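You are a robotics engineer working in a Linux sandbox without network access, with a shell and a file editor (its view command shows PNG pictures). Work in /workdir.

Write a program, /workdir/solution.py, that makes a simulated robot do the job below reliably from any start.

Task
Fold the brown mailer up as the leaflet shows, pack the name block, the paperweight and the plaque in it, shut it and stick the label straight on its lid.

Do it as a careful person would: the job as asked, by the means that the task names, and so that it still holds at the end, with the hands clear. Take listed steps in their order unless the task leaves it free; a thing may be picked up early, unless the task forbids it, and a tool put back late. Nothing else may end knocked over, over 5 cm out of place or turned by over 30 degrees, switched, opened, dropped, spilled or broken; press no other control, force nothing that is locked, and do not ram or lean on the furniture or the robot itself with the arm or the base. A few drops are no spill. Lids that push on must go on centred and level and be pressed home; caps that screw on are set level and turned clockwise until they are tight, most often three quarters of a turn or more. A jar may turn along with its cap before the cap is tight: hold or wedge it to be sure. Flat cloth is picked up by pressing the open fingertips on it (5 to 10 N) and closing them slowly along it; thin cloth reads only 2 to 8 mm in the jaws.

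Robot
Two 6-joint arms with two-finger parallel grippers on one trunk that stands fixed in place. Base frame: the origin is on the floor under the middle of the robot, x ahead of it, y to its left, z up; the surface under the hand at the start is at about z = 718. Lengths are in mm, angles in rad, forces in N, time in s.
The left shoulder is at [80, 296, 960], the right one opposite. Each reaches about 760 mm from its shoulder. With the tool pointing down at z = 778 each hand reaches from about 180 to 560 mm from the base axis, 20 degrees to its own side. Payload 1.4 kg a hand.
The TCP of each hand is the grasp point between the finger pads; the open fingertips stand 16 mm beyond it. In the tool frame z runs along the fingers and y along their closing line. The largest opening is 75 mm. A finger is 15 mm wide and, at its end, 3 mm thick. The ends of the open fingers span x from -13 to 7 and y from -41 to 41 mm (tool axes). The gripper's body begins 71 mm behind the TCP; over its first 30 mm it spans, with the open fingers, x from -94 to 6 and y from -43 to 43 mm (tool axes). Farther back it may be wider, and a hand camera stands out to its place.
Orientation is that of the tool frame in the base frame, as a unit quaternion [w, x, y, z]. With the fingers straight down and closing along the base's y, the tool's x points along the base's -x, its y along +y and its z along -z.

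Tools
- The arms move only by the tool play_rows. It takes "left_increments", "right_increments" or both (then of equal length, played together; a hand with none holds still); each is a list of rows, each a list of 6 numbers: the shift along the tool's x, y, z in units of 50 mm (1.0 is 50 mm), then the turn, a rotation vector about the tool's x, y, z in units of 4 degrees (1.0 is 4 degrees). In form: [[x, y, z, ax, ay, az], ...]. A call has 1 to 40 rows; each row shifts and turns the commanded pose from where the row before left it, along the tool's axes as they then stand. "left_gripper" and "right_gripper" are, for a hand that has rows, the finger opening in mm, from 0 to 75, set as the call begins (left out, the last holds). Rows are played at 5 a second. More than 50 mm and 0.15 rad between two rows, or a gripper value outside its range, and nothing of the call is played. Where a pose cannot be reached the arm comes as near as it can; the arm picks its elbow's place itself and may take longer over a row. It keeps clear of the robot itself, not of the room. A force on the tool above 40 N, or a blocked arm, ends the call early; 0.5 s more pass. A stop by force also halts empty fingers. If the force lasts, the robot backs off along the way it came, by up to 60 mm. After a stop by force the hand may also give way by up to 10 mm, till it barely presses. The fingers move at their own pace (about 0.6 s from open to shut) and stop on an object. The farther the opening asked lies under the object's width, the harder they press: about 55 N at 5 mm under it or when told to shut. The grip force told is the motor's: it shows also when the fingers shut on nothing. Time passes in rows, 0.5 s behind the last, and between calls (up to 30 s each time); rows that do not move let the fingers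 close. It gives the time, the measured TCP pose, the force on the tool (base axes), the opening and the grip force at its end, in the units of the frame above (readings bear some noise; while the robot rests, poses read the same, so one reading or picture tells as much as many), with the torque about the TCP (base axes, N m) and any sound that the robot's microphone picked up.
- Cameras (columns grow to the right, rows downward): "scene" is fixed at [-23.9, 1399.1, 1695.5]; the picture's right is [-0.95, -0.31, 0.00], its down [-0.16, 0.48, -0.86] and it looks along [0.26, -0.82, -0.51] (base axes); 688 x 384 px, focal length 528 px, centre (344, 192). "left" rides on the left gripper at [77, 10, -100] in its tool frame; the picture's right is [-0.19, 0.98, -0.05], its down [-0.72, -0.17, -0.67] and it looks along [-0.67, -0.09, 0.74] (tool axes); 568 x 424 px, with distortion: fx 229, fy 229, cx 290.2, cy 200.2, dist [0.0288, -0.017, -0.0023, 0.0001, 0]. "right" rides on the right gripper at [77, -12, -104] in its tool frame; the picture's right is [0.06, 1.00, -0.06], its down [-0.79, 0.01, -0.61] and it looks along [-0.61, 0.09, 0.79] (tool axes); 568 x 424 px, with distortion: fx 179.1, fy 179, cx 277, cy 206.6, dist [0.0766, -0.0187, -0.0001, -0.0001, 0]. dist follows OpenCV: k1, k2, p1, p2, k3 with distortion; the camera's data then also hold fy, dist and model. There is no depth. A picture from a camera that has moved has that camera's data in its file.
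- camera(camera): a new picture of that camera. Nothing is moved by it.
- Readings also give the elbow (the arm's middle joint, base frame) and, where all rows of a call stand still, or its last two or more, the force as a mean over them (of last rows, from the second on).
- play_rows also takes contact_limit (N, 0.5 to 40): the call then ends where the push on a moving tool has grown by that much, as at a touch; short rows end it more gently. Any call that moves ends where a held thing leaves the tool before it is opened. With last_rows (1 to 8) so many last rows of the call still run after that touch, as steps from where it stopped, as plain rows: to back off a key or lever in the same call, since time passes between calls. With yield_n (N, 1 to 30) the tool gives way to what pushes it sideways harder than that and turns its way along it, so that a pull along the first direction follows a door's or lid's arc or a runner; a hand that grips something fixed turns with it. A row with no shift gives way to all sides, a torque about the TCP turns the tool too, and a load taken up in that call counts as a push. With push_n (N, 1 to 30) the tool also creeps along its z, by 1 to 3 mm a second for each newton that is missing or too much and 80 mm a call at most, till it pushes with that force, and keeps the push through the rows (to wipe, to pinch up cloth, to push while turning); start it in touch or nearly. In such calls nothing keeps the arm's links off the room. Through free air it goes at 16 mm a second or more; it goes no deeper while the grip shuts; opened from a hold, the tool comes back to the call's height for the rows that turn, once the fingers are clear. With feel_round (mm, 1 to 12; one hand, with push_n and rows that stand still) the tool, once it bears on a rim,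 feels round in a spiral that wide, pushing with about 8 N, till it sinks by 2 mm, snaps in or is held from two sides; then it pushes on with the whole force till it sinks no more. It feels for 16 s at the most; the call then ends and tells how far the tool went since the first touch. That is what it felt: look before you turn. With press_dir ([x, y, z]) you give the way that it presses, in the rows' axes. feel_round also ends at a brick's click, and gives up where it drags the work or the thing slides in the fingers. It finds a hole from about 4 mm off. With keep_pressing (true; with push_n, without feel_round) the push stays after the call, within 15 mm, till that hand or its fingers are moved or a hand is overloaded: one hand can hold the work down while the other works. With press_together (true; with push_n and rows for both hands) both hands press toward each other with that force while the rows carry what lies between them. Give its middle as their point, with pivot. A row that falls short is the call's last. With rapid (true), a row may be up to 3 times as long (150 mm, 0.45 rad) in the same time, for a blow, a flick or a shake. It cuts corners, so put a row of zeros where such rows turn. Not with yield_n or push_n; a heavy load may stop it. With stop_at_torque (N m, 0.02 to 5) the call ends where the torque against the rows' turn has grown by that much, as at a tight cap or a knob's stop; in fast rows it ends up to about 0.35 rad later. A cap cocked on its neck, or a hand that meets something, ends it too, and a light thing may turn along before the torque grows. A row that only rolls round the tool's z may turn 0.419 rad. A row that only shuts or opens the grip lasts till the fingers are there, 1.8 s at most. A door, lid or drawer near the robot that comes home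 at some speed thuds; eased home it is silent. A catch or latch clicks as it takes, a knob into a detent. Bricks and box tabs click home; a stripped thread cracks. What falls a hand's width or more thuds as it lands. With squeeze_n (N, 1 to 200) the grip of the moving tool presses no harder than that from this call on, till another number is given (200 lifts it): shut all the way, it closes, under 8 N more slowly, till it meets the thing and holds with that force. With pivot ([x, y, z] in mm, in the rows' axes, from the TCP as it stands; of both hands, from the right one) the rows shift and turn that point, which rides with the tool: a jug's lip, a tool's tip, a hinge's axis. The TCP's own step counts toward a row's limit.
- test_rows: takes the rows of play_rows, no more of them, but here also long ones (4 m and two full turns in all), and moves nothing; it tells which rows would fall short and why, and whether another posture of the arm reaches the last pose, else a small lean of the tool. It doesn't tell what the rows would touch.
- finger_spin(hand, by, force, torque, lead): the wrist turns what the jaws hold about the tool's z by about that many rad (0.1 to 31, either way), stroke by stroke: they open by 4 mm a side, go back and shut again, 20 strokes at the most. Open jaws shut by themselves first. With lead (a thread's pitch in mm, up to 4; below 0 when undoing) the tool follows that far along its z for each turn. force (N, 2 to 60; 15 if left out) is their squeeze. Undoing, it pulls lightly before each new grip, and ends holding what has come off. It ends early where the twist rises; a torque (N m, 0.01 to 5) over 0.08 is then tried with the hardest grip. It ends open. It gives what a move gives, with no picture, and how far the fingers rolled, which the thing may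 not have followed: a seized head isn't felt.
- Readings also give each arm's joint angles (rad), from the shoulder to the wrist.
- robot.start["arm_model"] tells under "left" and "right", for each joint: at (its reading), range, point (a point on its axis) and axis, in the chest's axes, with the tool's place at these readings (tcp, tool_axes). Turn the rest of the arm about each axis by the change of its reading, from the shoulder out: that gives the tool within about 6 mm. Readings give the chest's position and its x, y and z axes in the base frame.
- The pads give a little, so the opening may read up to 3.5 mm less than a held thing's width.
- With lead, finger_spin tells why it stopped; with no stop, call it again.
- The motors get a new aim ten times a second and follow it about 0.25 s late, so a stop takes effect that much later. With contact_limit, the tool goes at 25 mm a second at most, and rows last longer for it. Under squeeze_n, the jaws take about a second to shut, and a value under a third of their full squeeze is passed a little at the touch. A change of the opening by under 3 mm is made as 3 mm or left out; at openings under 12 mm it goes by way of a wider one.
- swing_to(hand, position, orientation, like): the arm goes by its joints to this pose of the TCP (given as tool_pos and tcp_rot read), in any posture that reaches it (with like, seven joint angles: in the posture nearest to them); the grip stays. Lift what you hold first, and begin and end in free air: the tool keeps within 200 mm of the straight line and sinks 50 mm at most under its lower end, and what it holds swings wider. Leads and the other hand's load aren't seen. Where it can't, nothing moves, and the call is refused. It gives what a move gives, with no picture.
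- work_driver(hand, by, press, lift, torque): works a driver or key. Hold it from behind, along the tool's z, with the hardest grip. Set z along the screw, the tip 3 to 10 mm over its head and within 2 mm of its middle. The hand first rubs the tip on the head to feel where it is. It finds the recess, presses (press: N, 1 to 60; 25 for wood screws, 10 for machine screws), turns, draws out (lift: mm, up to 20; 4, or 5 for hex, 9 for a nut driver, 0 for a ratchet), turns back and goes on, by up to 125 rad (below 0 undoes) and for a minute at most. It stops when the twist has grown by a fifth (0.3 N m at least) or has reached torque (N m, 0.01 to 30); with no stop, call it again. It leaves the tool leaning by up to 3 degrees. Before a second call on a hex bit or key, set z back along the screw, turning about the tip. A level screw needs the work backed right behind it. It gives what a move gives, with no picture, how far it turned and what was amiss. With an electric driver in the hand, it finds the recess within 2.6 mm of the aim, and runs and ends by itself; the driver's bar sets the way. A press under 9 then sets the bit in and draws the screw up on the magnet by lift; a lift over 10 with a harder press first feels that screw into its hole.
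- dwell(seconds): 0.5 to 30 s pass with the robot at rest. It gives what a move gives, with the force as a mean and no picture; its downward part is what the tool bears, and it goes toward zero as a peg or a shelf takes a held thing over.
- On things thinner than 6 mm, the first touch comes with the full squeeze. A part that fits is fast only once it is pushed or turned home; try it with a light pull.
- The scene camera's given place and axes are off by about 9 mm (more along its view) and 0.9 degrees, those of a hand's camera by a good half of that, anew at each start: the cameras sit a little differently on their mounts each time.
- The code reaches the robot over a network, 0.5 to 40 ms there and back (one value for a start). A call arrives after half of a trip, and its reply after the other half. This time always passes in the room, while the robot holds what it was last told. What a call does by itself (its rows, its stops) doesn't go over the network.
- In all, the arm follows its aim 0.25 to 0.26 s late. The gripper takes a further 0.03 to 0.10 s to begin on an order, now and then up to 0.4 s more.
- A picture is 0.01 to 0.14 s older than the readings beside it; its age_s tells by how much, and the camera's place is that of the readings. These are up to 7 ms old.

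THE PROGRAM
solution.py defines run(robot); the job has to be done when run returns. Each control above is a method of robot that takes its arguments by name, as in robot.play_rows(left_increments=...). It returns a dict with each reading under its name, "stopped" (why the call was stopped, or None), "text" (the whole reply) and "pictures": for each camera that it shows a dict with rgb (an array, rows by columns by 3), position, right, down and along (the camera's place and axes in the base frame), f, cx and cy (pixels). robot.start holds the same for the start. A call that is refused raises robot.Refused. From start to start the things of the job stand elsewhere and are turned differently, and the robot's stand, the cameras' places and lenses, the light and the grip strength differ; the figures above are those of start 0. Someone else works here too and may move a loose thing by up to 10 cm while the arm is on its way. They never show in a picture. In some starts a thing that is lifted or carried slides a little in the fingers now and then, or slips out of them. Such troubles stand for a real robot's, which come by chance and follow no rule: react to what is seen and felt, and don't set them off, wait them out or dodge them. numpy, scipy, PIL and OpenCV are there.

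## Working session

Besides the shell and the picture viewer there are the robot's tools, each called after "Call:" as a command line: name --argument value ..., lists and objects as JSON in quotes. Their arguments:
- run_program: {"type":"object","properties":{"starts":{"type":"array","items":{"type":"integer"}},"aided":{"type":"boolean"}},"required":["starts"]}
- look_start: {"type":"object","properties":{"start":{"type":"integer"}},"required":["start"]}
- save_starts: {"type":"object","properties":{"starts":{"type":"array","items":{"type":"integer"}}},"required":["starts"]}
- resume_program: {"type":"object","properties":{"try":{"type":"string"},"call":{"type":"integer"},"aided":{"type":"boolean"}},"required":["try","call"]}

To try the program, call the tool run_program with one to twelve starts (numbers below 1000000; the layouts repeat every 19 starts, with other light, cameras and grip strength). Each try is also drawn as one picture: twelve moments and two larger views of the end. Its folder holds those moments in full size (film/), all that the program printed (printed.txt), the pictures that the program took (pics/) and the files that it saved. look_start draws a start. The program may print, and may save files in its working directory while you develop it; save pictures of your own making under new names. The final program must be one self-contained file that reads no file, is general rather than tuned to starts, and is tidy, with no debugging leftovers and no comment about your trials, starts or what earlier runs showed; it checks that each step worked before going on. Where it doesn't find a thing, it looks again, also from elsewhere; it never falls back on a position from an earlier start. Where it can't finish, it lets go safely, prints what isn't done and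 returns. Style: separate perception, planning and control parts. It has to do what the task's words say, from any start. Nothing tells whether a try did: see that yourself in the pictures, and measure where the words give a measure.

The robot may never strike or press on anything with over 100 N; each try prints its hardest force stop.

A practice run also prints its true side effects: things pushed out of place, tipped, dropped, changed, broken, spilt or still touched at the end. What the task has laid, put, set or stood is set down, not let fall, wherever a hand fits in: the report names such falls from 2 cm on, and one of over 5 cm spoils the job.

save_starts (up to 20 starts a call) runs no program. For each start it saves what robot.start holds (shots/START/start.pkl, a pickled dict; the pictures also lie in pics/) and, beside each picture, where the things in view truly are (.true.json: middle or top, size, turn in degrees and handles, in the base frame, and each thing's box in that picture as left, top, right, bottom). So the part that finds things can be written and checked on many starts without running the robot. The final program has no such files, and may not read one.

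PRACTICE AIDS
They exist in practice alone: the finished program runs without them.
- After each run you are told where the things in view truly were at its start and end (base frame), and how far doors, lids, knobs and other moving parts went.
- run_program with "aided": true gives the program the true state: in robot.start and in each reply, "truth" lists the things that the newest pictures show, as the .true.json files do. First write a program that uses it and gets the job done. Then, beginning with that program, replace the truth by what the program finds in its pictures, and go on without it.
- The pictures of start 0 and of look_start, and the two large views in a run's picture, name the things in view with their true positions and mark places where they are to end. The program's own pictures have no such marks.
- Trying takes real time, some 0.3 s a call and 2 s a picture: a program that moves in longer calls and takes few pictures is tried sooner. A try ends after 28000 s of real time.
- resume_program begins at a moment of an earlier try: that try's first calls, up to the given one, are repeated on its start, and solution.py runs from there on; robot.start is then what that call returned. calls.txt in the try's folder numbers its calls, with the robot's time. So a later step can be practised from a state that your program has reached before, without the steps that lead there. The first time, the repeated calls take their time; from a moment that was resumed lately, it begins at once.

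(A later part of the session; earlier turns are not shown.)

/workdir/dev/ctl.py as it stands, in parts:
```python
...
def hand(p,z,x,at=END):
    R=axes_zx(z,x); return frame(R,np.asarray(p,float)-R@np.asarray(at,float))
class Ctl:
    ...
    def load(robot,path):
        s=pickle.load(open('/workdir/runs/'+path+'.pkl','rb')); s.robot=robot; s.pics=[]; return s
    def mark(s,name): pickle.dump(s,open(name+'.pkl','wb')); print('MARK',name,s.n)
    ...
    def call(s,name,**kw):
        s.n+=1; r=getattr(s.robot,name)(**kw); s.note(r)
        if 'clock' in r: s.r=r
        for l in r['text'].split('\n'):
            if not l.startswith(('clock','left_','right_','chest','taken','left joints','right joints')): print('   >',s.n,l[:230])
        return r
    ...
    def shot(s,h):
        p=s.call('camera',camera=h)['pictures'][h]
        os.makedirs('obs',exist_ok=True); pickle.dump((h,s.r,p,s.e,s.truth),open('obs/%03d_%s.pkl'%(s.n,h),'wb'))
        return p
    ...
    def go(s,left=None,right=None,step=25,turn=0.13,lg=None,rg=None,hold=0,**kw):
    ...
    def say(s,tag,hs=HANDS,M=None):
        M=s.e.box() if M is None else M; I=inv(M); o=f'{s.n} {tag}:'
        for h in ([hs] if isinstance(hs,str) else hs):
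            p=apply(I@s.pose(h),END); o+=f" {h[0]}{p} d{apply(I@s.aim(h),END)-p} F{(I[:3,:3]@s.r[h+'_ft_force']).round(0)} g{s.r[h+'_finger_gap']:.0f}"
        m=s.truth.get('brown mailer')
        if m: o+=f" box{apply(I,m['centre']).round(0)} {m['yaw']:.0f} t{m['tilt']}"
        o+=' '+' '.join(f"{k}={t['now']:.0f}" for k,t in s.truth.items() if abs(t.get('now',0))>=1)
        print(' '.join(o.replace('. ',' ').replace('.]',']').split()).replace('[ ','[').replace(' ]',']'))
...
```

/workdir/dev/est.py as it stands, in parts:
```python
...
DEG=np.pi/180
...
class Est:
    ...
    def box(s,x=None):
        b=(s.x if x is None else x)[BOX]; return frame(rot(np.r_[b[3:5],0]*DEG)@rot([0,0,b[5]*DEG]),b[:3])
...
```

View /workdir/v/a.png

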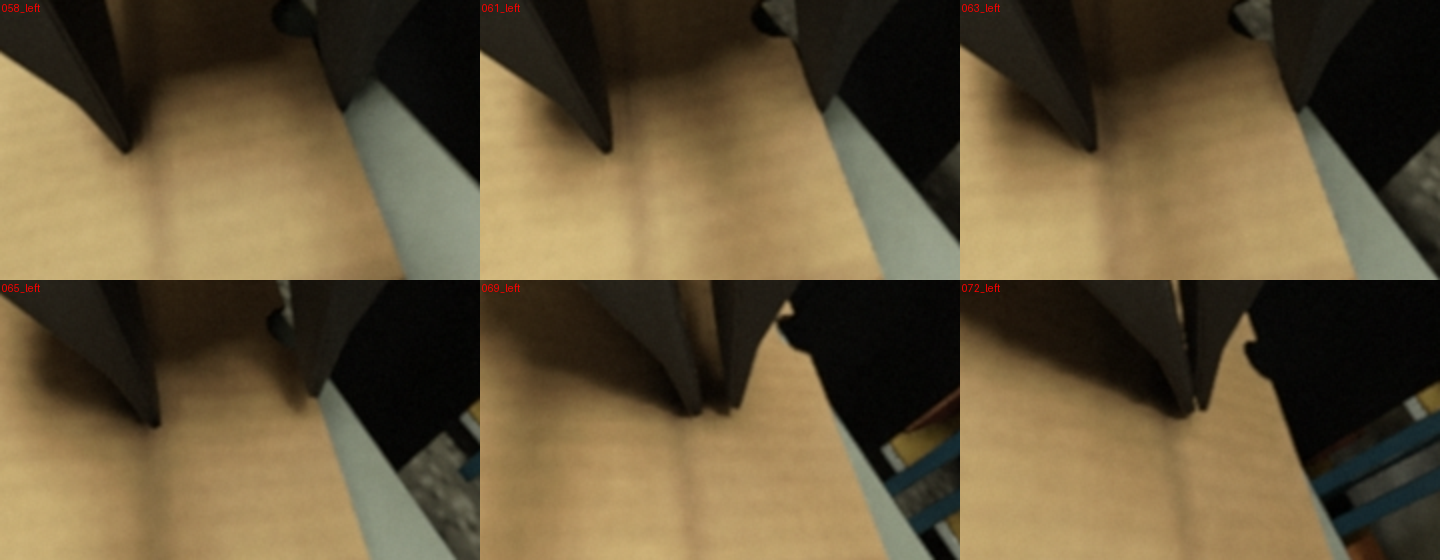

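```bash
cd /workdir; cat > solution.py <<'E'
import sys; sys.path.insert(0,'/workdir/dev')
from ctl import *
def run(robot):
    c=Ctl.load(robot,'006_start0/a'); M=c.e.box()
    R=lambda p:M@hand(p,[-.3,0.2,-1],[0.3,-1,0])
    c.go(right=R([0,0,-10]))
    for name,lean,g in [('C30',30,75),('C50',50,75),('C65',65,75)]:
        a=lean*DEG; at=[1,g/2+1.5 if g else 0,16]
        L=lambda p:M@hand(p,[np.sin(a),0,-np.cos(a)],[0,-1,0],at)
        c.go(left=[L([-215,0,30]),L([-208,0,10]),L([-207,0,3]),L([-206,0,-1])],lg=g)
        for x in (-190,-175,-165):
            c.go(left=L([x,0,-1]),step=4); c.say(name,'left')
        c.shot('left')
        c.go(left=[L([-205,0,0]),L([-215,0,3])],step=8)
    a=20*DEG
    c.go(left=[L([-215,0,30]),L([-208,0,10]),L([-207,0,3]),L([-206,0,-1])],lg=g)
    c.go(left=L([-188,0,-1]),step=4); c.say('push','left')
    for x,z in ((-180,30),(-165,50),(-140,70)):
        c.go(left=L([x,0,z]),step=8); c.say('z%d'%z,'left'); c.shot('left')
    c.mark('a')
    c.go(left=L([-225,0,60])); c.say('off','left'); c.call('dwell',seconds=10); c.say('10s',[])
E
```

```text
(no output)
```

Call:
resume_program --try "006_start0" --call 41 --aided true

```text
start 0: the program ran to its end; ended at 78 s after 29 calls; force stops 0; side effects: prize box is still touched; picture: runs/014_start0/film.png
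truly, at the start (base frame, mm): brown mailer middle [348.0, 55.0, 719.0], turned -104.0 degrees; name block middle [280.0, 279.0, 727.0], turned -32.0 degrees; brown mailer inside top [352.0, 54.0, 721.0], turned -104.0 degrees; paperweight middle [506.0, 215.0, 726.0], turned 172.0 degrees; plaque middle [595.0, 267.0, 726.0], turned -151.0 degrees; label middle [557.0, -175.0, 793.0], turned -118.0 degrees; brown mailer left front ear middle [298.0, 179.0, 719.0], turned to -0.0 degrees (shut 90.0, open 0.0); brown mailer left inner wall middle [392.0, 226.0, 719.0], turned to 0.0 degrees (shut 90.0, open 0.0); brown mailer left wall top middle [385.0, 197.0, 719.0], turned to 0.0 degrees (shut 90.0, open 0.0); brown mailer left outer wall middle [377.0, 167.0, 719.0], turned to -0.0 degrees (shut 90.0, open 0.0); brown mailer right front ear middle [244.0, -30.0, 719.0], turned to -0.0 degrees (shut 90.0, open 0.0); brown mailer right outer wall middle [319.0, -58.0, 719.0], turned to -0.0 degrees (shut 90.0, open 0.0); brown mailer right wall top middle [312.0, -88.0, 719.0], turned to 0.0 degrees (shut 90.0, open 0.0); brown mailer right inner wall middle [304.0, -117.0, 719.0], turned to 0.0 degrees (shut 90.0, open 0.0); brown mailer front wall middle [270.0, 75.0, 719.0], turned to 0.0 degrees (shut 90.0, open 0.0); brown mailer right back ear middle [398.0, -70.0, 719.0], turned to 0.0 degrees (shut 90.0, open 0.0)
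truly, at the end (base frame, mm): brown mailer middle [345.0, 38.0, 719.0], turned -104.0 degrees; name block middle [280.0, 279.0, 727.0], turned -32.0 degrees; brown mailer inside top [348.0, 37.0, 721.0], turned -104.0 degrees; paperweight middle [506.0, 215.0, 726.0], turned 172.0 degrees; plaque middle [595.0, 267.0, 726.0], turned -151.0 degrees; label middle [557.0, -175.0, 793.0], turned -118.0 degrees; brown mailer front wall middle [266.0, 58.0, 719.0], turned to 0.0 degrees (shut 90.0, open 0.0); brown mailer back wall middle [423.0, 18.0, 719.0], turned to 0.0 degrees (shut 90.0, open 0.0); brown mailer left inner wall middle [388.0, 210.0, 720.0], turned to 0.4 degrees (shut 90.0, open 0.0); brown mailer left wall top middle [381.0, 181.0, 719.0], turned to 0.1 degrees (shut 90.0, open 0.0); brown mailer left outer wall middle [373.0, 151.0, 719.0], turned to 0.0 degrees (shut 90.0, open 0.0); brown mailer right outer wall middle [316.0, -74.0, 719.0], turned to 0.1 degrees (shut 90.0, open 0.0); brown mailer left front ear middle [294.0, 163.0, 719.0], turned to 0.0 degrees (shut 90.0, open 0.0); brown mailer left back ear middle [448.0, 124.0, 719.0], turned to 0.1 degrees (shut 90.0, open 0.0); brown mailer right front ear middle [241.0, -47.0, 719.0], turned to 0.0 degrees (shut 90.0, open 0.0); brown mailer right back ear middle [395.0, -86.0, 719.0], turned to 0.1 degrees (shut 90.0, open 0.0)
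truly, parts that move: brown mailer left front ear turns from 90 (shut) to 0 (open) degrees: -0 at the start, -0 to -0 on the way, 0 at the end; brown mailer left inner wall turns from 90 (shut) to 0 (open) degrees: 0 at the start, 0 to 0.4 on the way, 0.4 at the end; brown mailer left wall top turns from 90 (shut) to 0 (open) degrees: 0 at the start, -0.1 to 0.2 on the way, 0.1 at the end; brown mailer left outer wall turns from 90 (shut) to 0 (open) degrees: -0 at the start, -0 to 0.1 on the way, 0 at the end; brown mailer right front ear turns from 90 (shut) to 0 (open) degrees: -0 at the start, -0 to -0 on the way, 0 at the end; brown mailer right outer wall turns from 90 (shut) to 0 (open) degrees: -0 at the start, -0 to 0.1 on the way, 0.1 at the end; brown mailer right wall top turns from 90 (shut) to 0 (open) degrees: 0 at the start, 0 to 0 on the way, 0 at the end; brown mailer right inner wall turns from 90 (shut) to 0 (open) degrees: 0 at the start, 0 to 0 on the way, 0 at the end
44 C30: l[-168.2 -0.1 16.9] d[12.1 -0 1.5] F[-8 3 9] g75 box[0 -0 0] -104 t0
45 C30: l[-164.1 -0.6 14.8] d[23.1 0.4 3.6] F[-12 2 9] g75 box[0 -0 0] -104 t0
46 C30: l[-162.2 -0.9 13] d[31.2 0.6 5.2] F[-14 3 12] g75 box[0 -0 0] -104 t0
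50 C50: l[-173.9 -1.2 28.5] d[9.1 1.2 0.3] F[-12 3 8] g75 box[0 -0 0] -104 t0
51 C50: l[-169.6 -4 25.9] d[19.9 3.9 2.8] F[-19 1 16] g75 box[0 -0 0] -104 t0
52 C50: l[-159.6 -3.2 25.4] d[19.9 3.1 3.3] F[-15 0 15] g75 box[10 0 0] -104 t0
   UNREACHABLE left 15.8 [-0.22, 1.26, 1.1, 1.54, 0.65, -0.88]
56 C65: l[-173.7 -3.2 34.6] d[0.2 3.1 -0.2] F[-6 3 2] g75 box[10 0 0] -104 t0
57 C65: l[-169.2 -5.6 33.3] d[10.9 5.5 1.1] F[-19 1 11] g75 box[10 0 0] -104 t0
58 C65: l[-161.1 -6.8 33.1] d[12.8 6.8 1.1] F[-18 2 12] g75 box[17 0 0] -104 t0
   UNREACHABLE left 4.2 [-0.22, 1.33, 1.06, 1.54, 0.65, -0.88]
62 push: l[-167.5 -0.1 8.3] d[16.3 -0.1 3.9] F[-7 3 10] g75 box[17 0 0] -104 t0
63 z30: l[-145 -0.6 36.9] d[1.7 0.6 6.5] F[-1 3 -2] g75 box[17 0 0] -104 t0
65 z50: l[-128.4 -0.2 57] d[0.1 0.1 6.4] F[-1 0 -1] g75 box[17 0 0] -104 t0
67 z70: l[-104.7 0.1 76.2] d[1.4 -0.1 7.1] F[0 1 -3] g75 box[17 0 0] -104 t0
MARK a 68
69 off: l[-187.1 -2.4 73.7] d[-1.2 2.3 -0.3] F[1 -3 0] g75 box[17 1 0] -104 t0
70 10s: box[17 1 0] -104 t0
```

```bash
cd /workdir && ls && cat dev/base.py && cat dev/ctl.py
```

```text
crop.py
dev
mont.py
pics
runs
shots
show_true.py
solution.py
start0
v
import numpy as np, cv2
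from scipy.spatial.transform import Rotation as Rot
np.set_printoptions(precision=1,suppress=True,linewidth=200)
HANDS=('left','right')
def unit(v):
    v=np.asarray(v,float); return v/np.linalg.norm(v)
def frame(R=None,p=None):
    T=np.eye(4)
    if R is not None: T[:3,:3]=R
    if p is not None: T[:3,3]=p
    return T
def rot(v): return cv2.Rodrigues(np.asarray(v,float))[0]
def rotvec(R): return Rot.from_matrix(R).as_rotvec()
def inv(T): return frame(T[:3,:3].T,-T[:3,:3].T@T[:3,3])
def apply(T,p): return np.asarray(p,float)@T[:3,:3].T+T[:3,3]
def axes_zx(z,x):
    z=unit(z); x=np.asarray(x,float); x=unit(x-z*(x@z)); return np.column_stack([x,np.cross(z,x),z])
def read_pose(r,h):
    q=r[h+'_tcp_rot']; return frame(Rot.from_quat([q[1],q[2],q[3],q[0]]).as_matrix(),r[h+'_tool_pos'])
def blend(A,B,s):
    return frame(A[:3,:3]@rot(s*rotvec(A[:3,:3].T@B[:3,:3])),A[:3,3]+s*(B[:3,3]-A[:3,3]))
def cam_pose(p): return frame(Rot.from_matrix(np.column_stack([p['right'],p['down'],p['along']])).as_matrix(),p['position'])
J=[0,1,3,4,5,6]
class Kin:
    def __init__(s,start,h):
        m=start['arm_model'][h]; c=np.array(start['chest position'])
        s.at=np.array(m['at'])[J]; s.rng=np.array(m['range'])[J]; s.pt=np.array(m['point'])[J]+c
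        s.ax=np.array([unit(m['axis'][j]) for j in J])
        s.T0=frame(Rot.from_matrix(np.array(m['tool_axes']).T).as_matrix(),m['tcp']+c)
    def chain(s,q):
        R=np.eye(3); t=np.zeros(3); P=[];A=[]
        for i in range(6):
            P.append(R@s.pt[i]+t); A.append(R@s.ax[i])
            R=R@rot(s.ax[i]*(q[i]-s.at[i])); t=P[-1]-R@s.pt[i]
        return frame(R,t)@s.T0,np.array(P),np.array(A)
    def fk(s,q): return s.chain(q)[0]
    def ik(s,T,q=None,n=40):
        q=s.at.copy() if q is None else np.array(q)
        for _ in range(n):
            F,P,A=s.chain(q)
            e=np.r_[T[:3,3]-F[:3,3],200*rotvec(T[:3,:3]@F[:3,:3].T)]
            if e@e<0.01: break
            Jm=np.vstack([np.cross(A,F[:3,3]-P).T,200*A.T])
            d=np.linalg.solve(Jm.T@Jm+100*np.eye(6),Jm.T@e)
            q=np.clip(q+d*min(1,0.5/np.abs(d).max()),s.rng[:,0],s.rng[:,1])
        return q,np.linalg.norm(e)
class Bot:
    def __init__(s,robot):
        s.robot=robot; s.r=robot.start
        s.cmd={h:read_pose(s.r,h) for h in HANDS}
    def pose(s,h): return read_pose(s.r,h)
    def go(s,left=None,right=None,step=25,turn=0.12,lg=None,rg=None,**kw):
        goals={h:(g if isinstance(g,list) else [g]) for h,g in zip(HANDS,(left,right)) if g is not None}
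        n=max(len(g) for g in goals.values())
        path={h:[] for h in goals}; at={h:s.cmd[h] for h in goals}
        for i in range(n):
            to={h:g[min(i,len(g)-1)] for h,g in goals.items()}
            k=1
            for h in goals:
                D=inv(at[h])@to[h]
                k=max(k,int(np.ceil(np.linalg.norm(D[:3,3])/step)),int(np.ceil(np.linalg.norm(rotvec(D[:3,:3]))/turn)))
            for h in goals: path[h]+=[blend(at[h],to[h],(j+1)/k) for j in range(k)]
            at=to
        N=len(next(iter(path.values())))
        for a in range(0,N,40):
            args=dict(kw)
            for h in goals:
                rows=[]
                for T in path[h][a:a+40]:
                    D=inv(s.cmd[h])@T; s.cmd[h]=T
                    rows.append([float(x) for x in np.r_[D[:3,3]/50,np.degrees(rotvec(D[:3,:3]))/4]])
                args[h+'_increments']=rows
            if lg is not None: args['left_gripper']=lg
            if rg is not None: args['right_gripper']=rg
            s.r=s.robot.play_rows(**args)
            if s.r['stopped']:
                print('STOP',s.r['stopped'])
                for h in goals: s.cmd[h]=s.pose(h)
                break
        return s.r
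class View:
    def __init__(s,p,T=None):
        s.rgb=np.asarray(p['rgb']); s.T=cam_pose(p) if T is None else T
        s.K=np.array([[p['f'],0,p['cx']],[0,p.get('fy',p['f']),p['cy']],[0,0,1.]]); s.dist=np.array(p.get('dist',[0]*5),float)
    def project(s,P,T=None):
        c=apply(inv(s.T if T is None else T),P); z=np.maximum(c[...,2],1e-3); x=c[...,0]/z; y=c[...,1]/z
        r2=x*x+y*y; k1,k2,p1,p2,k3=s.dist; ok=(r2<4)
        r2=np.minimum(r2,4); g=1+r2*(k1+r2*(k2+r2*k3))
        u=s.K[0,0]*(x*g+2*p1*x*y+p2*(r2+2*x*x))+s.K[0,2]; v=s.K[1,1]*(y*g+p1*(r2+2*y*y)+2*p2*x*y)+s.K[1,2]
        return np.where(ok[...,None],np.stack([u,v],-1),-1e3)
    def sample(s,P,img=None):
        uv=s.project(P).astype(np.float32)
        return cv2.remap(s.rgb if img is None else img,uv[...,0],uv[...,1],cv2.INTER_CUBIC)
import pickle,os
from est import *
SHORT={'front wall':'front','back wall':'back','lid':'lid','tuck flap':'tuck'}
for a,b in (('left','L'),('right','R')):
    for u,w in {'front ear':'fear','back ear':'bear','lid wing':'wing','outer wall':'outer','wall top':'top','inner wall':'inner'}.items(): SHORT[a+' '+u]=w+b
END=np.array([1,0,16.])
def hand(p,z,x,at=END):
    R=axes_zx(z,x); return frame(R,np.asarray(p,float)-R@np.asarray(at,float))
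class Ctl:
    def __init__(s,robot):
        s.robot=robot; s.r=robot.start; s.e=Est(robot.start); s.n=0; s.truth={}; s.pics=[]
        s.cmd={h:read_pose(s.r,h) for h in HANDS}; s.note(s.r); s.want={h:None for h in HANDS}
    def __getstate__(s): return {k:v for k,v in s.__dict__.items() if k not in('robot','pics')}
    @staticmethod
    def load(robot,path):
        s=pickle.load(open('/workdir/runs/'+path+'.pkl','rb')); s.robot=robot; s.pics=[]; return s
    def mark(s,name): pickle.dump(s,open(name+'.pkl','wb')); print('MARK',name,s.n)
    def note(s,r):
        if 'truth' in r: s.truth={SHORT.get(t['name'][13:],t['name']):t for t in r['truth']}
    def call(s,name,**kw):
        s.n+=1; r=getattr(s.robot,name)(**kw); s.note(r)
        if 'clock' in r: s.r=r
        for l in r['text'].split('\n'):
            if not l.startswith(('clock','left_','right_','chest','taken','left joints','right joints')): print('   >',s.n,l[:230])
        return r
    def q(s,h): return np.array(s.r[h+'_joint angles'])[J]
    def pose(s,h): return s.e.tool(h,s.r)
    def aim(s,h):
        T=read_pose(s.r,h); U=s.pose(h); C=s.cmd[h]
        return frame(U[:3,:3]@T[:3,:3].T@C[:3,:3],C[:3,3]+U[:3,3]-T[:3,3])
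    def shot(s,h):
        p=s.call('camera',camera=h)['pictures'][h]
        os.makedirs('obs',exist_ok=True); pickle.dump((h,s.r,p,s.e,s.truth),open('obs/%03d_%s.pkl'%(s.n,h),'wb'))
        return p
    def look(s,h,**kw): return s.e.see_box(h,s.r,s.shot(h),**kw)
    def go(s,left=None,right=None,step=25,turn=0.13,lg=None,rg=None,hold=0,**kw):
        goals={h:(g if isinstance(g,list) else [g]) for h,g in zip(HANDS,(left,right)) if g is not None}
        for h,g in zip(HANDS,(lg,rg)):
            if g is not None and h not in goals: goals[h]=[s.aim(h)]
        n=max(len(g) for g in goals.values())
        path={h:[] for h in goals}; at={h:s.aim(h) for h in goals}
        for i in range(n+hold):
            to={h:g[min(i,len(g)-1)] for h,g in goals.items()}; k=1
            for h in goals:
                D=inv(at[h])@to[h]
                k=max(k,int(np.ceil(np.linalg.norm(D[:3,3])/step)),int(np.ceil(np.linalg.norm(rotvec(D[:3,:3]))/turn)))
            for h in goals: path[h]+=[blend(at[h],to[h],(j+1)/k) for j in range(k)]
            at=to
        for h in goals:
            q=s.q(h); worst=0
            for i,T in enumerate(path[h]):
                path[h][i],q,err=s.e.to_reading(h,T,q)
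                if err>worst: worst,qw=err,q
            if worst>2: print('   UNREACHABLE',h,round(worst,1),np.round(qw,2).tolist())
        N=len(next(iter(path.values())))
        for a in range(0,N,40):
            args=dict(kw)
            for h in goals:
                rows=[]
                for T in path[h][a:a+40]:
                    D=inv(s.cmd[h])@T; s.cmd[h]=T
                    rows.append([float(x) for x in np.r_[D[:3,3]/50,np.degrees(rotvec(D[:3,:3]))/4]])
                args[h+'_increments']=rows
            if lg is not None: args['left_gripper']=lg
            if rg is not None: args['right_gripper']=rg
            r=s.call('play_rows',**args)
            if r['stopped'] or 'short' in r['text']:
                for h in goals: s.cmd[h]=read_pose(r,h)
                s.fails=getattr(s,'fails',0)+1
                if s.fails>2: raise RuntimeError('stopped')
                return False
        return True
    def true_box(s):
        m=s.truth['brown mailer']; return frame(rot([0,0,m['yaw']*DEG]),m['centre'])
    def say(s,tag,hs=HANDS,M=None):
        M=s.e.box() if M is None else M; I=inv(M); o=f'{s.n} {tag}:'
        for h in ([hs] if isinstance(hs,str) else hs):
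            p=apply(I@s.pose(h),END); o+=f" {h[0]}{p} d{apply(I@s.aim(h),END)-p} F{(I[:3,:3]@s.r[h+'_ft_force']).round(0)} g{s.r[h+'_finger_gap']:.0f}"
        m=s.truth.get('brown mailer')
        if m: o+=f" box{apply(I,m['centre']).round(0)} {m['yaw']:.0f} t{m['tilt']}"
        o+=' '+' '.join(f"{k}={t['now']:.0f}" for k,t in s.truth.items() if abs(t.get('now',0))>=1)
        print(' '.join(o.replace('. ',' ').replace('.]',']').split()).replace('[ ','[').replace(' ]',']'))
DOWN=axes_zx([0,0,-1],[-1,0,0])
def calibrate_aided(c):
    st=c.robot.start; m=c.truth['brown mailer']; e=c.e
    e.forget(BOX,m['centre']+[0,0,m['yaw']],[.5,.5,.3,.01,.01,.3])
    for h in HANDS: print(e.see_tips(h,st,st['pictures'][h]),e.see_box(h,st,st['pictures'][h]))
    M=e.box(); ctr=M[:3,3]
    for dx,dy,dz,tx,ty,rz in [(0,130,130,0,0,.6),(60,140,90,-.5,-.2,-.5),(40,110,100,-.3,-.6,.2),(-20,150,70,-.6,.1,0),(100,120,70,-.2,-.2,-.9)]:
        g={h:frame(rot([k*tx,ty,0])@rot([0,0,k*rz])@DOWN,ctr+[dx,k*dy,dz]) for h,k in zip(HANDS,(1,-1))}
        c.go(**g,hold=1); print([c.look(h) for h in HANDS])
def about(p,axis,deg):
    R=rot(unit(axis)*deg*DEG); return frame(R,np.asarray(p)-R@p)
```

```bash
cd /workdir && cat dev/model.py && cat dev/est.py && cat solution.py
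```

```text
from base import *
from scipy.special import ndtr
HALF=1.5
def mirror(P): return [(-x,y) for x,y in P[::-1]]
def both(P): return list(P)+mirror(P)
def make_panels():
    # name: (parent, point on crease, outward direction, outline counter-clockwise)
    P={'floor':(None,None,None,both([(88,-53.5),(88,53.5)])),
       'front':('floor',(0,-53.5),(0,-1),both([(4,-97),(8,-99.5),(10.5,-103.5),(11,-107.5),(85,-107.5),(85,-53.5)])),
       'back':('floor',(0,53.5),(0,1),both([(85,53.5),(85,108.5),(77,108.5)])),
       'lid':('back',(0,108.5),(0,1),both([(77,108.5),(77,204),(77,212),(72.5,212)])),
       'tuck':('lid',(0,212),(0,1),both([(72.5,212),(71.7,240),(69,249.7),(62.2,257),(52,260.5)]))}
    ear=[(85,56.5),(130,56.5),(133.5,59.5),(133.5,90.6),(109,104),(85,106)]
    side={'fear':('front',(85,-80),[(x,-y) for x,y in ear[::-1]]),
          'bear':('back',(85,80),ear),
          'wing':('lid',(77,160),[(77,110),(84,112),(96,119.3),(108,130.7),(122.3,154.5),(122.3,189),(77,205)]),
          'outer':('floor',(88,0),[(88,-54.5),(143,-54.5),(143,-50.5),(143,50.5),(143,54.5),(88,54.5)]),
          'top':('outer',(143,0),[(143,-50.5),(150,-50.5),(150,50.5),(143,50.5)]),
          'inner':('top',(150,0),[(150,-50.5),(202,-47.5),(202,-36),(204.5,-34),(204.5,-20),(202,-18),(202,18),(204.5,20),(204.5,34),(202,36),(202,47.5),(150,50.5)])}
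    for n,(par,c,o) in side.items():
        for s,k in (('R',1),('L',-1)):
            P[n+s]=(par+s if par in side else par,(k*c[0],c[1]),(k,0),o if k>0 else mirror(o))
    return P
PAN=make_panels(); NAMES=list(PAN)
SLOTS=[[(k*x,m*y) for x,y in [(78.5,16),(78.5,38),(83.5,38),(83.5,16)]][::k*m] for k in (1,-1) for m in (1,-1)]
def panel_frames(M,ang):
    F={}
    for n,(par,c,d,o) in PAN.items():
        if par is None: F[n]=M; continue
        a=ang.get(n,0)
        if a==0: F[n]=F[par]; continue
        R=rot(np.array([d[1],-d[0],0])*np.radians(a)); c=np.r_[c,0]
        F[n]=F[par]@frame(R,c-R@c)
    return F
def masks():
    out={}
    for n,v in PAN.items():
        m=np.zeros((800,880),np.uint8); cv2.fillPoly(m,[np.round((np.array(v[3])+[220,120])*2).astype(np.int32)],1); out[n]=m>0
    return out
MASK=masks()
def inside(n,p):
    i=np.clip(np.round((p[...,:2]+[220,120])*2),0,[879,799]).astype(int); return MASK[n][i[...,1],i[...,0]]
def edge_samples(step=5):
    E=[]
    for k,n in enumerate(NAMES):
        for o in [PAN[n][3]]+(SLOTS if n=='floor' else []):
            o=np.array(o,float)
            for a,b in zip(o,np.roll(o,-1,0)):
                L=np.linalg.norm(b-a)
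                if L<7: continue
                t=(b-a)/L; nrm=np.array([t[1],-t[0]]); m=max(1,int((L-5)/step))
                for s in (np.arange(m)-(m-1)/2)*step+L/2:
                    p=a+t*s
                    crease=any(inside(q,p+nrm*1.0) for q in NAMES if q!=n)
                    near=any(inside(q,p+nrm*d) for q in NAMES for d in (4,7))
                    E.append([k,p[0],p[1],nrm[0],nrm[1],crease,near])
    return np.array(E)
EDGES=edge_samples()
def measure(view,uv,nr,w,reach,sigma=1.0,half=4):
    """offset (px along nr) of the best edge, and its strength"""
    s=np.arange(-reach-half,reach+half+0.01,0.5); H=4*half+1
    g=(uv[:,None]+nr[:,None]*(s[None,:,None]+w[:,None,None]/2)).astype(np.float32)
    prof=cv2.remap(view.rgb,g[...,0],g[...,1],cv2.INTER_LINEAR).astype(np.float32)
    t=np.stack([-nr[:,1],nr[:,0]],-1)[:,None].astype(np.float32)
    for d in (-1,1): prof+=cv2.remap(view.rgb,(g+d*t)[...,0],(g+d*t)[...,1],cv2.INTER_LINEAR)
    prof/=3
    x=np.linspace(-half,half,H)[None]+w[:,None]/2
    face=ndtr(-x/sigma); out=ndtr((x-w[:,None])/sigma)
    B=np.stack([face+0.4*(1-face-out),out],-1)
    W=np.lib.stride_tricks.sliding_window_view(prof,H,1) # N,O,3,H
    coef=np.einsum('nkh,noch->nock',np.linalg.pinv(B),W)
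    res=((W-np.einsum('nhk,nock->noch',B,coef))**2).mean((2,3))
    var=W.var(3).mean(2)
    a=np.maximum(coef[...,0],0)+8; b=np.maximum(coef[...,1],0)+8
    ca=np.log(a[...,0]/a[...,2]); cb=np.log(b[...,0]/b[...,2])
    ok=(ca-cb>0.12)&(a[...,0]>60)&(b.mean(-1)>0.5*a.mean(-1))&(cb<0.4)&(cb>-0.4)
    sc=np.where(ok,(var+2)/(res+2+0.02*var),0)
    i=sc.argmax(1); N=np.arange(len(i)); j=np.clip(i,1,sc.shape[1]-2)
    q=(res+2)/(var+2); l,c,r=q[N,j-1],q[N,j],q[N,j+1]
    off=-reach+0.5*(j+np.clip(0.5*(l-r)/np.maximum(l-2*c+r,1e-9),-1,1))
    return off,np.where(i==j,sc[N,i],0)
def fit_flat(view,M,reaches=(20,12,6,3,3)):
    E=EDGES[(EDGES[:,5]==0)&(EDGES[:,6]==0)]
    P=apply(M,np.c_[E[:,1:3],np.full(len(E),HALF)]); Nn=np.c_[E[:,3:5],np.zeros(len(E))]@M[:3,:3].T; Z=M[:3,2]
    h,wd=view.rgb.shape[:2]
    for reach in reaches:
        uv=view.project(P); vis=(uv[:,0]>6)&(uv[:,0]<wd-7)&(uv[:,1]>6)&(uv[:,1]<h-7)
        if vis.sum()<30: return None
        p=P[vis];n=Nn[vis];uv=uv[vis]
        t=view.project(p+np.cross(Z,n))-uv; t/=np.linalg.norm(t,axis=1)[:,None]; nr=np.c_[t[:,1],-t[:,0]]
        sc=((view.project(p+n)-uv)*nr).sum(1); nr*=np.sign(sc)[:,None]
        w=np.maximum(((view.project(p-2*HALF*Z)-uv)*nr).sum(1),0)
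        off,q=measure(view,uv,nr,w,reach); g=q>3
        if g.sum()<25: return None
        tgt=uv+nr*off[:,None]
        for it in range(8):
            def f(x): return ((view.project(p[g],view.T@frame(rot(x[3:]/200),x[:3]))-tgt[g])*nr[g]).sum(1)
            r=f(np.zeros(6)); Jm=np.stack([(f(np.eye(6)[k]*.1)-r)/.1 for k in range(6)],1)
            c=max(0.5,reach*0.5*0.75**it); wt=1/(1+(r/c)**2)**2
            A=Jm.T@(wt[:,None]*Jm); x=-np.linalg.solve(A+0.01*np.eye(6),Jm.T@(wt*r))
            view.T=view.T@frame(rot(x[3:]/200),x[:3])
    return dict(n=int((abs(r)<1).sum()),vis=int(vis.sum()),rms=float(np.sqrt(np.mean(r[abs(r)<1]**2))),A=A,p=p[g],tgt=tgt[g],nr=nr[g],r=r,idx=np.where(vis)[0][g],mm=-r/abs(sc[g]),w=w[g])
def find_tip(view,gap,side):
    """view.T in the tool frame; returns the tip's pixel"""
    Y,Z=np.meshgrid(np.arange(-22,22,.25)+side*(gap/2+1),np.arange(-12,36,.25))
    P=np.dstack([0*Y+5,Y,Z]); g=cv2.GaussianBlur(view.sample(P).astype(np.float32).mean(-1),(0,0),1)
    dark=np.percentile(g[:40],5); back=cv2.morphologyEx(cv2.GaussianBlur(g,(0,0),3),cv2.MORPH_CLOSE,np.ones((1,101)))
    if np.percentile(back[60:],10)<dark+45: return None
    n,lab=cv2.connectedComponents((g<(dark+back)/2).astype(np.uint8))
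    if not lab[20].any(): return None
    m=lab==np.bincount(lab[20][lab[20]>0]).argmax(); rows=np.where(m.sum(1)>=3)[0]; k=rows.max()
    if k>len(g)-8 or not 8<m[k-12].sum()<36: return None
    ks=np.arange(k-20,k-3); c=[Y[0][m[i]].mean() for i in ks]
    return view.project(np.array([5,np.polyval(np.polyfit(ks,c,1),k),Z[k,0]]))
from model import *
DEG=np.pi/180
HINGES=NAMES[1:]
def chain_of(n):
    return [] if PAN[n][0] is None else [n]+chain_of(PAN[n][0])
UNDER=np.array([[h in chain_of(n) for h in HINGES] for n in NAMES])
# per arm: 6 joint offsets, 4 sag, 3 base shift, 3 base turn, 3 mount shift, 3 mount turn
ARM_MEAN=np.r_[np.zeros(6),.03,.15,.4,.6,np.zeros(12)]
ARM_SD=np.r_[.7,1,1,1.7,1.7,1.7,.05,.1,.2,.3,5,5,5,.8,1,.5,4.5,4.5,5.5,.6,.6,.6]
ARM={'left':slice(0,22),'right':slice(22,44)}
BOX=slice(44,50); ANG=slice(50,66); JIT=slice(66,72); NX=72
JIT_SD=np.r_[.35,.35,.35,.12,.12,.12]
TIP=np.array([5.1,1.7,15.7])
class Est:
    def __init__(s,start):
        s.kin={h:Kin(start,h) for h in HANDS}
        s.mount={h:inv(read_pose(start,h))@cam_pose(start['pictures'][h]) for h in HANDS}
        s.x=np.zeros(NX); sd=np.full(NX,1e-3)
        for h in HANDS: s.x[ARM[h]]=ARM_MEAN; sd[ARM[h]]=ARM_SD
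        s.P=np.diag(sd**2)
    def forget(s,idx,val,sd):
        idx=np.arange(NX)[idx]
        if val is not None: s.x[idx]=val
        s.P[idx,:]=0; s.P[:,idx]=0; s.P[idx,idx]=np.square(sd)
    def loosen(s,xy=5,yaw=3):
        s.P[BOX,BOX]+=np.diag(np.square([xy,xy,0,0,0,yaw]))
    def box(s,x=None):
        b=(s.x if x is None else x)[BOX]; return frame(rot(np.r_[b[3:5],0]*DEG)@rot([0,0,b[5]*DEG]),b[:3])
    def angles(s,x=None): return dict(zip(HINGES,(s.x if x is None else x)[ANG]))
    def twists(s,h,q):
        F,P,A=s.kin[h].chain(q); tcp=F[:3,3]
        pts=np.array([(P[1]+P[2])/2,(P[2]+P[3])/2,P[4],P[5],apply(F,[-44,0,-110])]); w=9.8e-3*np.array([1.3,1,.4,.35,.7])
        g=np.array([np.cross(w[j-1:]@(pts[j-1:]-P[j]),[0,0,-1])@A[j] for j in range(1,5)])
        Jm=np.c_[np.cross(A,tcp-P),A]*DEG; I=np.eye(3)
        return np.vstack([Jm,Jm[1:5]*g[:,None],np.c_[I,0*I],np.c_[np.cross(I,tcp-P[0]),I]*DEG])
    def tool(s,h,r,x=None):
        T=read_pose(r,h); e=(s.x if x is None else x)[ARM[h]][:16]@s.twists(h,np.array(r[h+'_joint angles'])[J])
        return frame(rot(e[3:])@T[:3,:3],T[:3,3]+e[:3])
    def to_reading(s,h,T,q):
        U=T
        for _ in range(2):
            q,err=s.kin[h].ik(U,q); e=s.x[ARM[h]][:16]@s.twists(h,q)
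            U=frame(rot(-e[3:])@T[:3,:3],T[:3,3]-e[:3])
        return U,q,err
    def cam_mount(s,h,x=None):
        m=(s.x if x is None else x)[ARM[h]][16:]; C=s.mount[h]
        return frame(rot(m[3:]*DEG)@C[:3,:3],C[:3,3]+m[:3])
    def camera(s,h,r,x=None):
        x=s.x if x is None else x; T=s.tool(h,r,x); j=x[JIT]
        return frame(rot(j[3:]*DEG)@T[:3,:3],T[:3,3]+j[:3])@s.cam_mount(h,x)
    def see_tips(s,h,r,pic):
        v=View(pic,s.cam_mount(h)); g=r[h+'_finger_gap']; n=0
        for k in (-1,1):
            v.T=s.cam_mount(h); uv=find_tip(v,g,k)
            if uv is None: continue
            p=np.array([TIP[0],k*(g/2+TIP[1]),TIP[2]]); x=s.x.copy()
            for _ in range(3):
                f=lambda x:v.project(p,s.cam_mount(h,x))
                H=np.zeros((2,NX))
                for i in range(ARM[h].start+16,ARM[h].stop): H[:,i]=(f(x+.1*np.eye(NX)[i])-f(x))/.1
                S=H@s.P@H.T+.5**2*np.eye(2); G=s.P@H.T@np.linalg.inv(S); e=uv-f(x)+H@(x-s.x)
                x=s.x+G@e
            if e@np.linalg.solve(S,e)<20: s.x=x; s.P=s.P-G@H@s.P; n+=1
        return n
    def edge_points(s,x,E,face):
        F=panel_frames(s.box(x),s.angles(x)); Fs=np.array([F[n] for n in NAMES])[E[:,0].astype(int)]
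        P=np.einsum('nij,nj->ni',Fs[:,:3],np.c_[E[:,1:3],face*HALF,np.ones(len(E))])
        return F,P,np.einsum('nij,nj->ni',Fs[:,:3,:2],E[:,3:5]),Fs[:,:3,2]
    def jacobian(s,h,r,x,F,P,k,g):
        T=s.tool(h,r,x); tcp=T[:3,3]; c=s.camera(h,r,x)[:3,3]
        H=np.zeros((len(P),NX)); tw=-np.c_[g,np.cross(P-tcp,g)]
        H[:,ARM[h]]=np.c_[tw@s.twists(h,np.array(r[h+'_joint angles'])[J]).T,-g@T[:3,:3],-np.cross(P-c,g)@T[:3,:3]*DEG]
        H[:,JIT]=tw*[1,1,1,DEG,DEG,DEG]
        H[:,BOX]=np.c_[g,np.cross(P-x[BOX][:3],g)*DEG]
        for i,n in enumerate(HINGES):
            _,c,d,_=PAN[n]
            H[:,ANG.start+i]=UNDER[k,i]*(np.cross(P-apply(F[n],[c[0],c[1],0]),g)@(F[n][:3,:3]@[d[1],-d[0],0]))*DEG
        return H
    def see_box(s,h,r,pic,reaches=(20,12,6,3,3),least=25):
        s.forget(JIT,0,JIT_SD); x=s.x.copy(); v=View(pic); hh,wd=v.rgb.shape[:2]; Pi=np.linalg.inv(s.P)
        E0=EDGES[EDGES[:,5]==0]
        for reach in reaches:
            v.T=s.camera(h,r,x); c=v.T[:3,3]
            F,P,N,Z=s.edge_points(x,E0,np.zeros(len(E0))); face=np.sign(((c-P)*Z).sum(1)); Z=Z*face[:,None]; P=P+HALF*Z
            uv=v.project(P); vis=(uv[:,0]>6)&(uv[:,0]<wd-7)&(uv[:,1]>6)&(uv[:,1]<hh-7)
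            for d in (4,7):
                for n in NAMES:
                    I=inv(F[n]); a=apply(I,c); b=apply(I,P+d*N)-a; t=-a[2]/(b[:,2]+1e-9)
                    vis&=~((t>0)&inside(n,a+b*t[:,None])&(E0[:,0]!=NAMES.index(n)))
            if vis.sum()<least: return 0
            E,P,N,Z,uv,face=E0[vis],P[vis],N[vis],Z[vis],uv[vis],face[vis]
            t=v.project(P+np.cross(Z,N))-uv; t/=np.linalg.norm(t,axis=1)[:,None]; nr=np.c_[t[:,1],-t[:,0]]
            nr*=np.sign(((v.project(P+N)-uv)*nr).sum(1))[:,None]
            w=np.maximum(((v.project(P-2*HALF*Z)-uv)*nr).sum(1),0)
            off,q=measure(v,uv,nr,w,reach); ok=q>3
            if ok.sum()<least: return 0
            tgt=(uv+nr*off[:,None])[ok]; E,nr,face=E[ok],nr[ok],face[ok]
            for it in range(6):
                v.T=s.camera(h,r,x); F,P,_,_=s.edge_points(x,E,face); uv=v.project(P)
                e=((uv-tgt)*nr).sum(1); g=np.stack([((v.project(P+.1*a)-uv)*nr).sum(1)/.1 for a in np.eye(3)],1)
                H=s.jacobian(h,r,x,F,P,E[:,0].astype(int),g)
                wt=1/(1+(e/max(.7,reach*.5*.7**it))**2)**2/.6**2
                A=Pi+H.T@(wt[:,None]*H)
                x=x-np.linalg.solve(A,H.T@(wt*e)+Pi@(x-s.x))
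        n=int((abs(e)<1).sum()); s.last=(tgt,e)
        if n<least or n<.6*len(e): return 0
        s.x=x; s.P=np.linalg.inv(A)
        return n
def draw(e,h,r,pic,k=2):
    v=View(pic,e.camera(h,r)); im=cv2.resize(v.rgb,None,fx=k,fy=k,interpolation=cv2.INTER_CUBIC)
    F=panel_frames(e.box(),e.angles())
    for n in NAMES:
        o=np.array(PAN[n][3],float); o=np.concatenate([np.linspace(a,b,max(2,int(np.linalg.norm(b-a)/4))) for a,b in zip(o,np.roll(o,-1,0))])
        for p in v.project(apply(F[n],np.c_[o,0*o[:,0]])): cv2.circle(im,tuple(np.round((p+.5)*k-.5).astype(int).tolist()),1,(0,0,255),-1)
    return im
import sys; sys.path.insert(0,'/workdir/dev')
from ctl import *
def run(robot):
    c=Ctl.load(robot,'006_start0/a'); M=c.e.box()
    R=lambda p:M@hand(p,[-.3,0.2,-1],[0.3,-1,0])
    c.go(right=R([0,0,-10]))
    for name,lean,g in [('C30',30,75),('C50',50,75),('C65',65,75)]:
        a=lean*DEG; at=[1,g/2+1.5 if g else 0,16]
        L=lambda p:M@hand(p,[np.sin(a),0,-np.cos(a)],[0,-1,0],at)
        c.go(left=[L([-215,0,30]),L([-208,0,10]),L([-207,0,3]),L([-206,0,-1])],lg=g)
        for x in (-190,-175,-165):
            c.go(left=L([x,0,-1]),step=4); c.say(name,'left')
        c.shot('left')
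        c.go(left=[L([-205,0,0]),L([-215,0,3])],step=8)
    a=20*DEG
    c.go(left=[L([-215,0,30]),L([-208,0,10]),L([-207,0,3]),L([-206,0,-1])],lg=g)
    c.go(left=L([-188,0,-1]),step=4); c.say('push','left')
    for x,z in ((-180,30),(-165,50),(-140,70)):
        c.go(left=L([x,0,z]),step=8); c.say('z%d'%z,'left'); c.shot('left')
    c.mark('a')
    c.go(left=L([-225,0,60])); c.say('off','left'); c.call('dwell',seconds=10); c.say('10s',[])
```

View /workdir/start0/pics/000_scene.png

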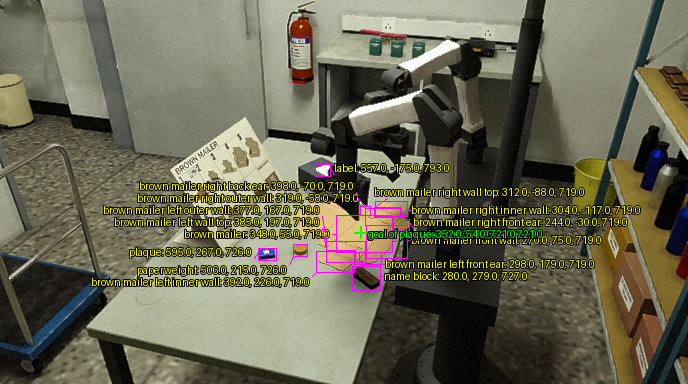

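```bash
cd /workdir && cat > solution.py <<'E'
import sys; sys.path.insert(0,'/workdir/dev')
from ctl import *
def run(robot):
    c=Ctl.load(robot,'006_start0/a'); M=c.e.box()
    print({k:{a:b for a,b in t.items() if a not in('name','box','centre','boxes')} for k,t in c.truth.items() if k in('outerL','topL','innerL','front')})
    R=lambda p:M@hand(p,[-.3,0.2,-1],[0.3,-1,0])
    c.go(right=R([0,0,-8]))
    a=8*DEG
    L=lambda p:M@hand(p,[np.sin(a),0,-np.cos(a)],[0,-1,0],[1,-3,16])
    c.go(left=[L([-212,0,30]),L([-207,0,10]),L([-206,0,3]),L([-205,0,-1])],lg=0); c.say('land','left')
    c.go(left=L([-190,0,-1]),step=4); c.say('push','left')
    P=lambda f,r=102:L([-88-r*np.cos(f*DEG),0,r*np.sin(f*DEG)])
    for f0,f1 in ((0,15),(15,25),(25,35),(35,45),(45,60)):
        c.go(left=[P(f) for f in np.linspace(f0,f1,4)[1:]]); c.say('f%d'%f1,'left')
    c.go(left=L([-225,0,90])); c.say('off','left'); c.call('dwell',seconds=10); c.say('10s',[])
    c.mark('a')
E
```

```text
(no output)
```

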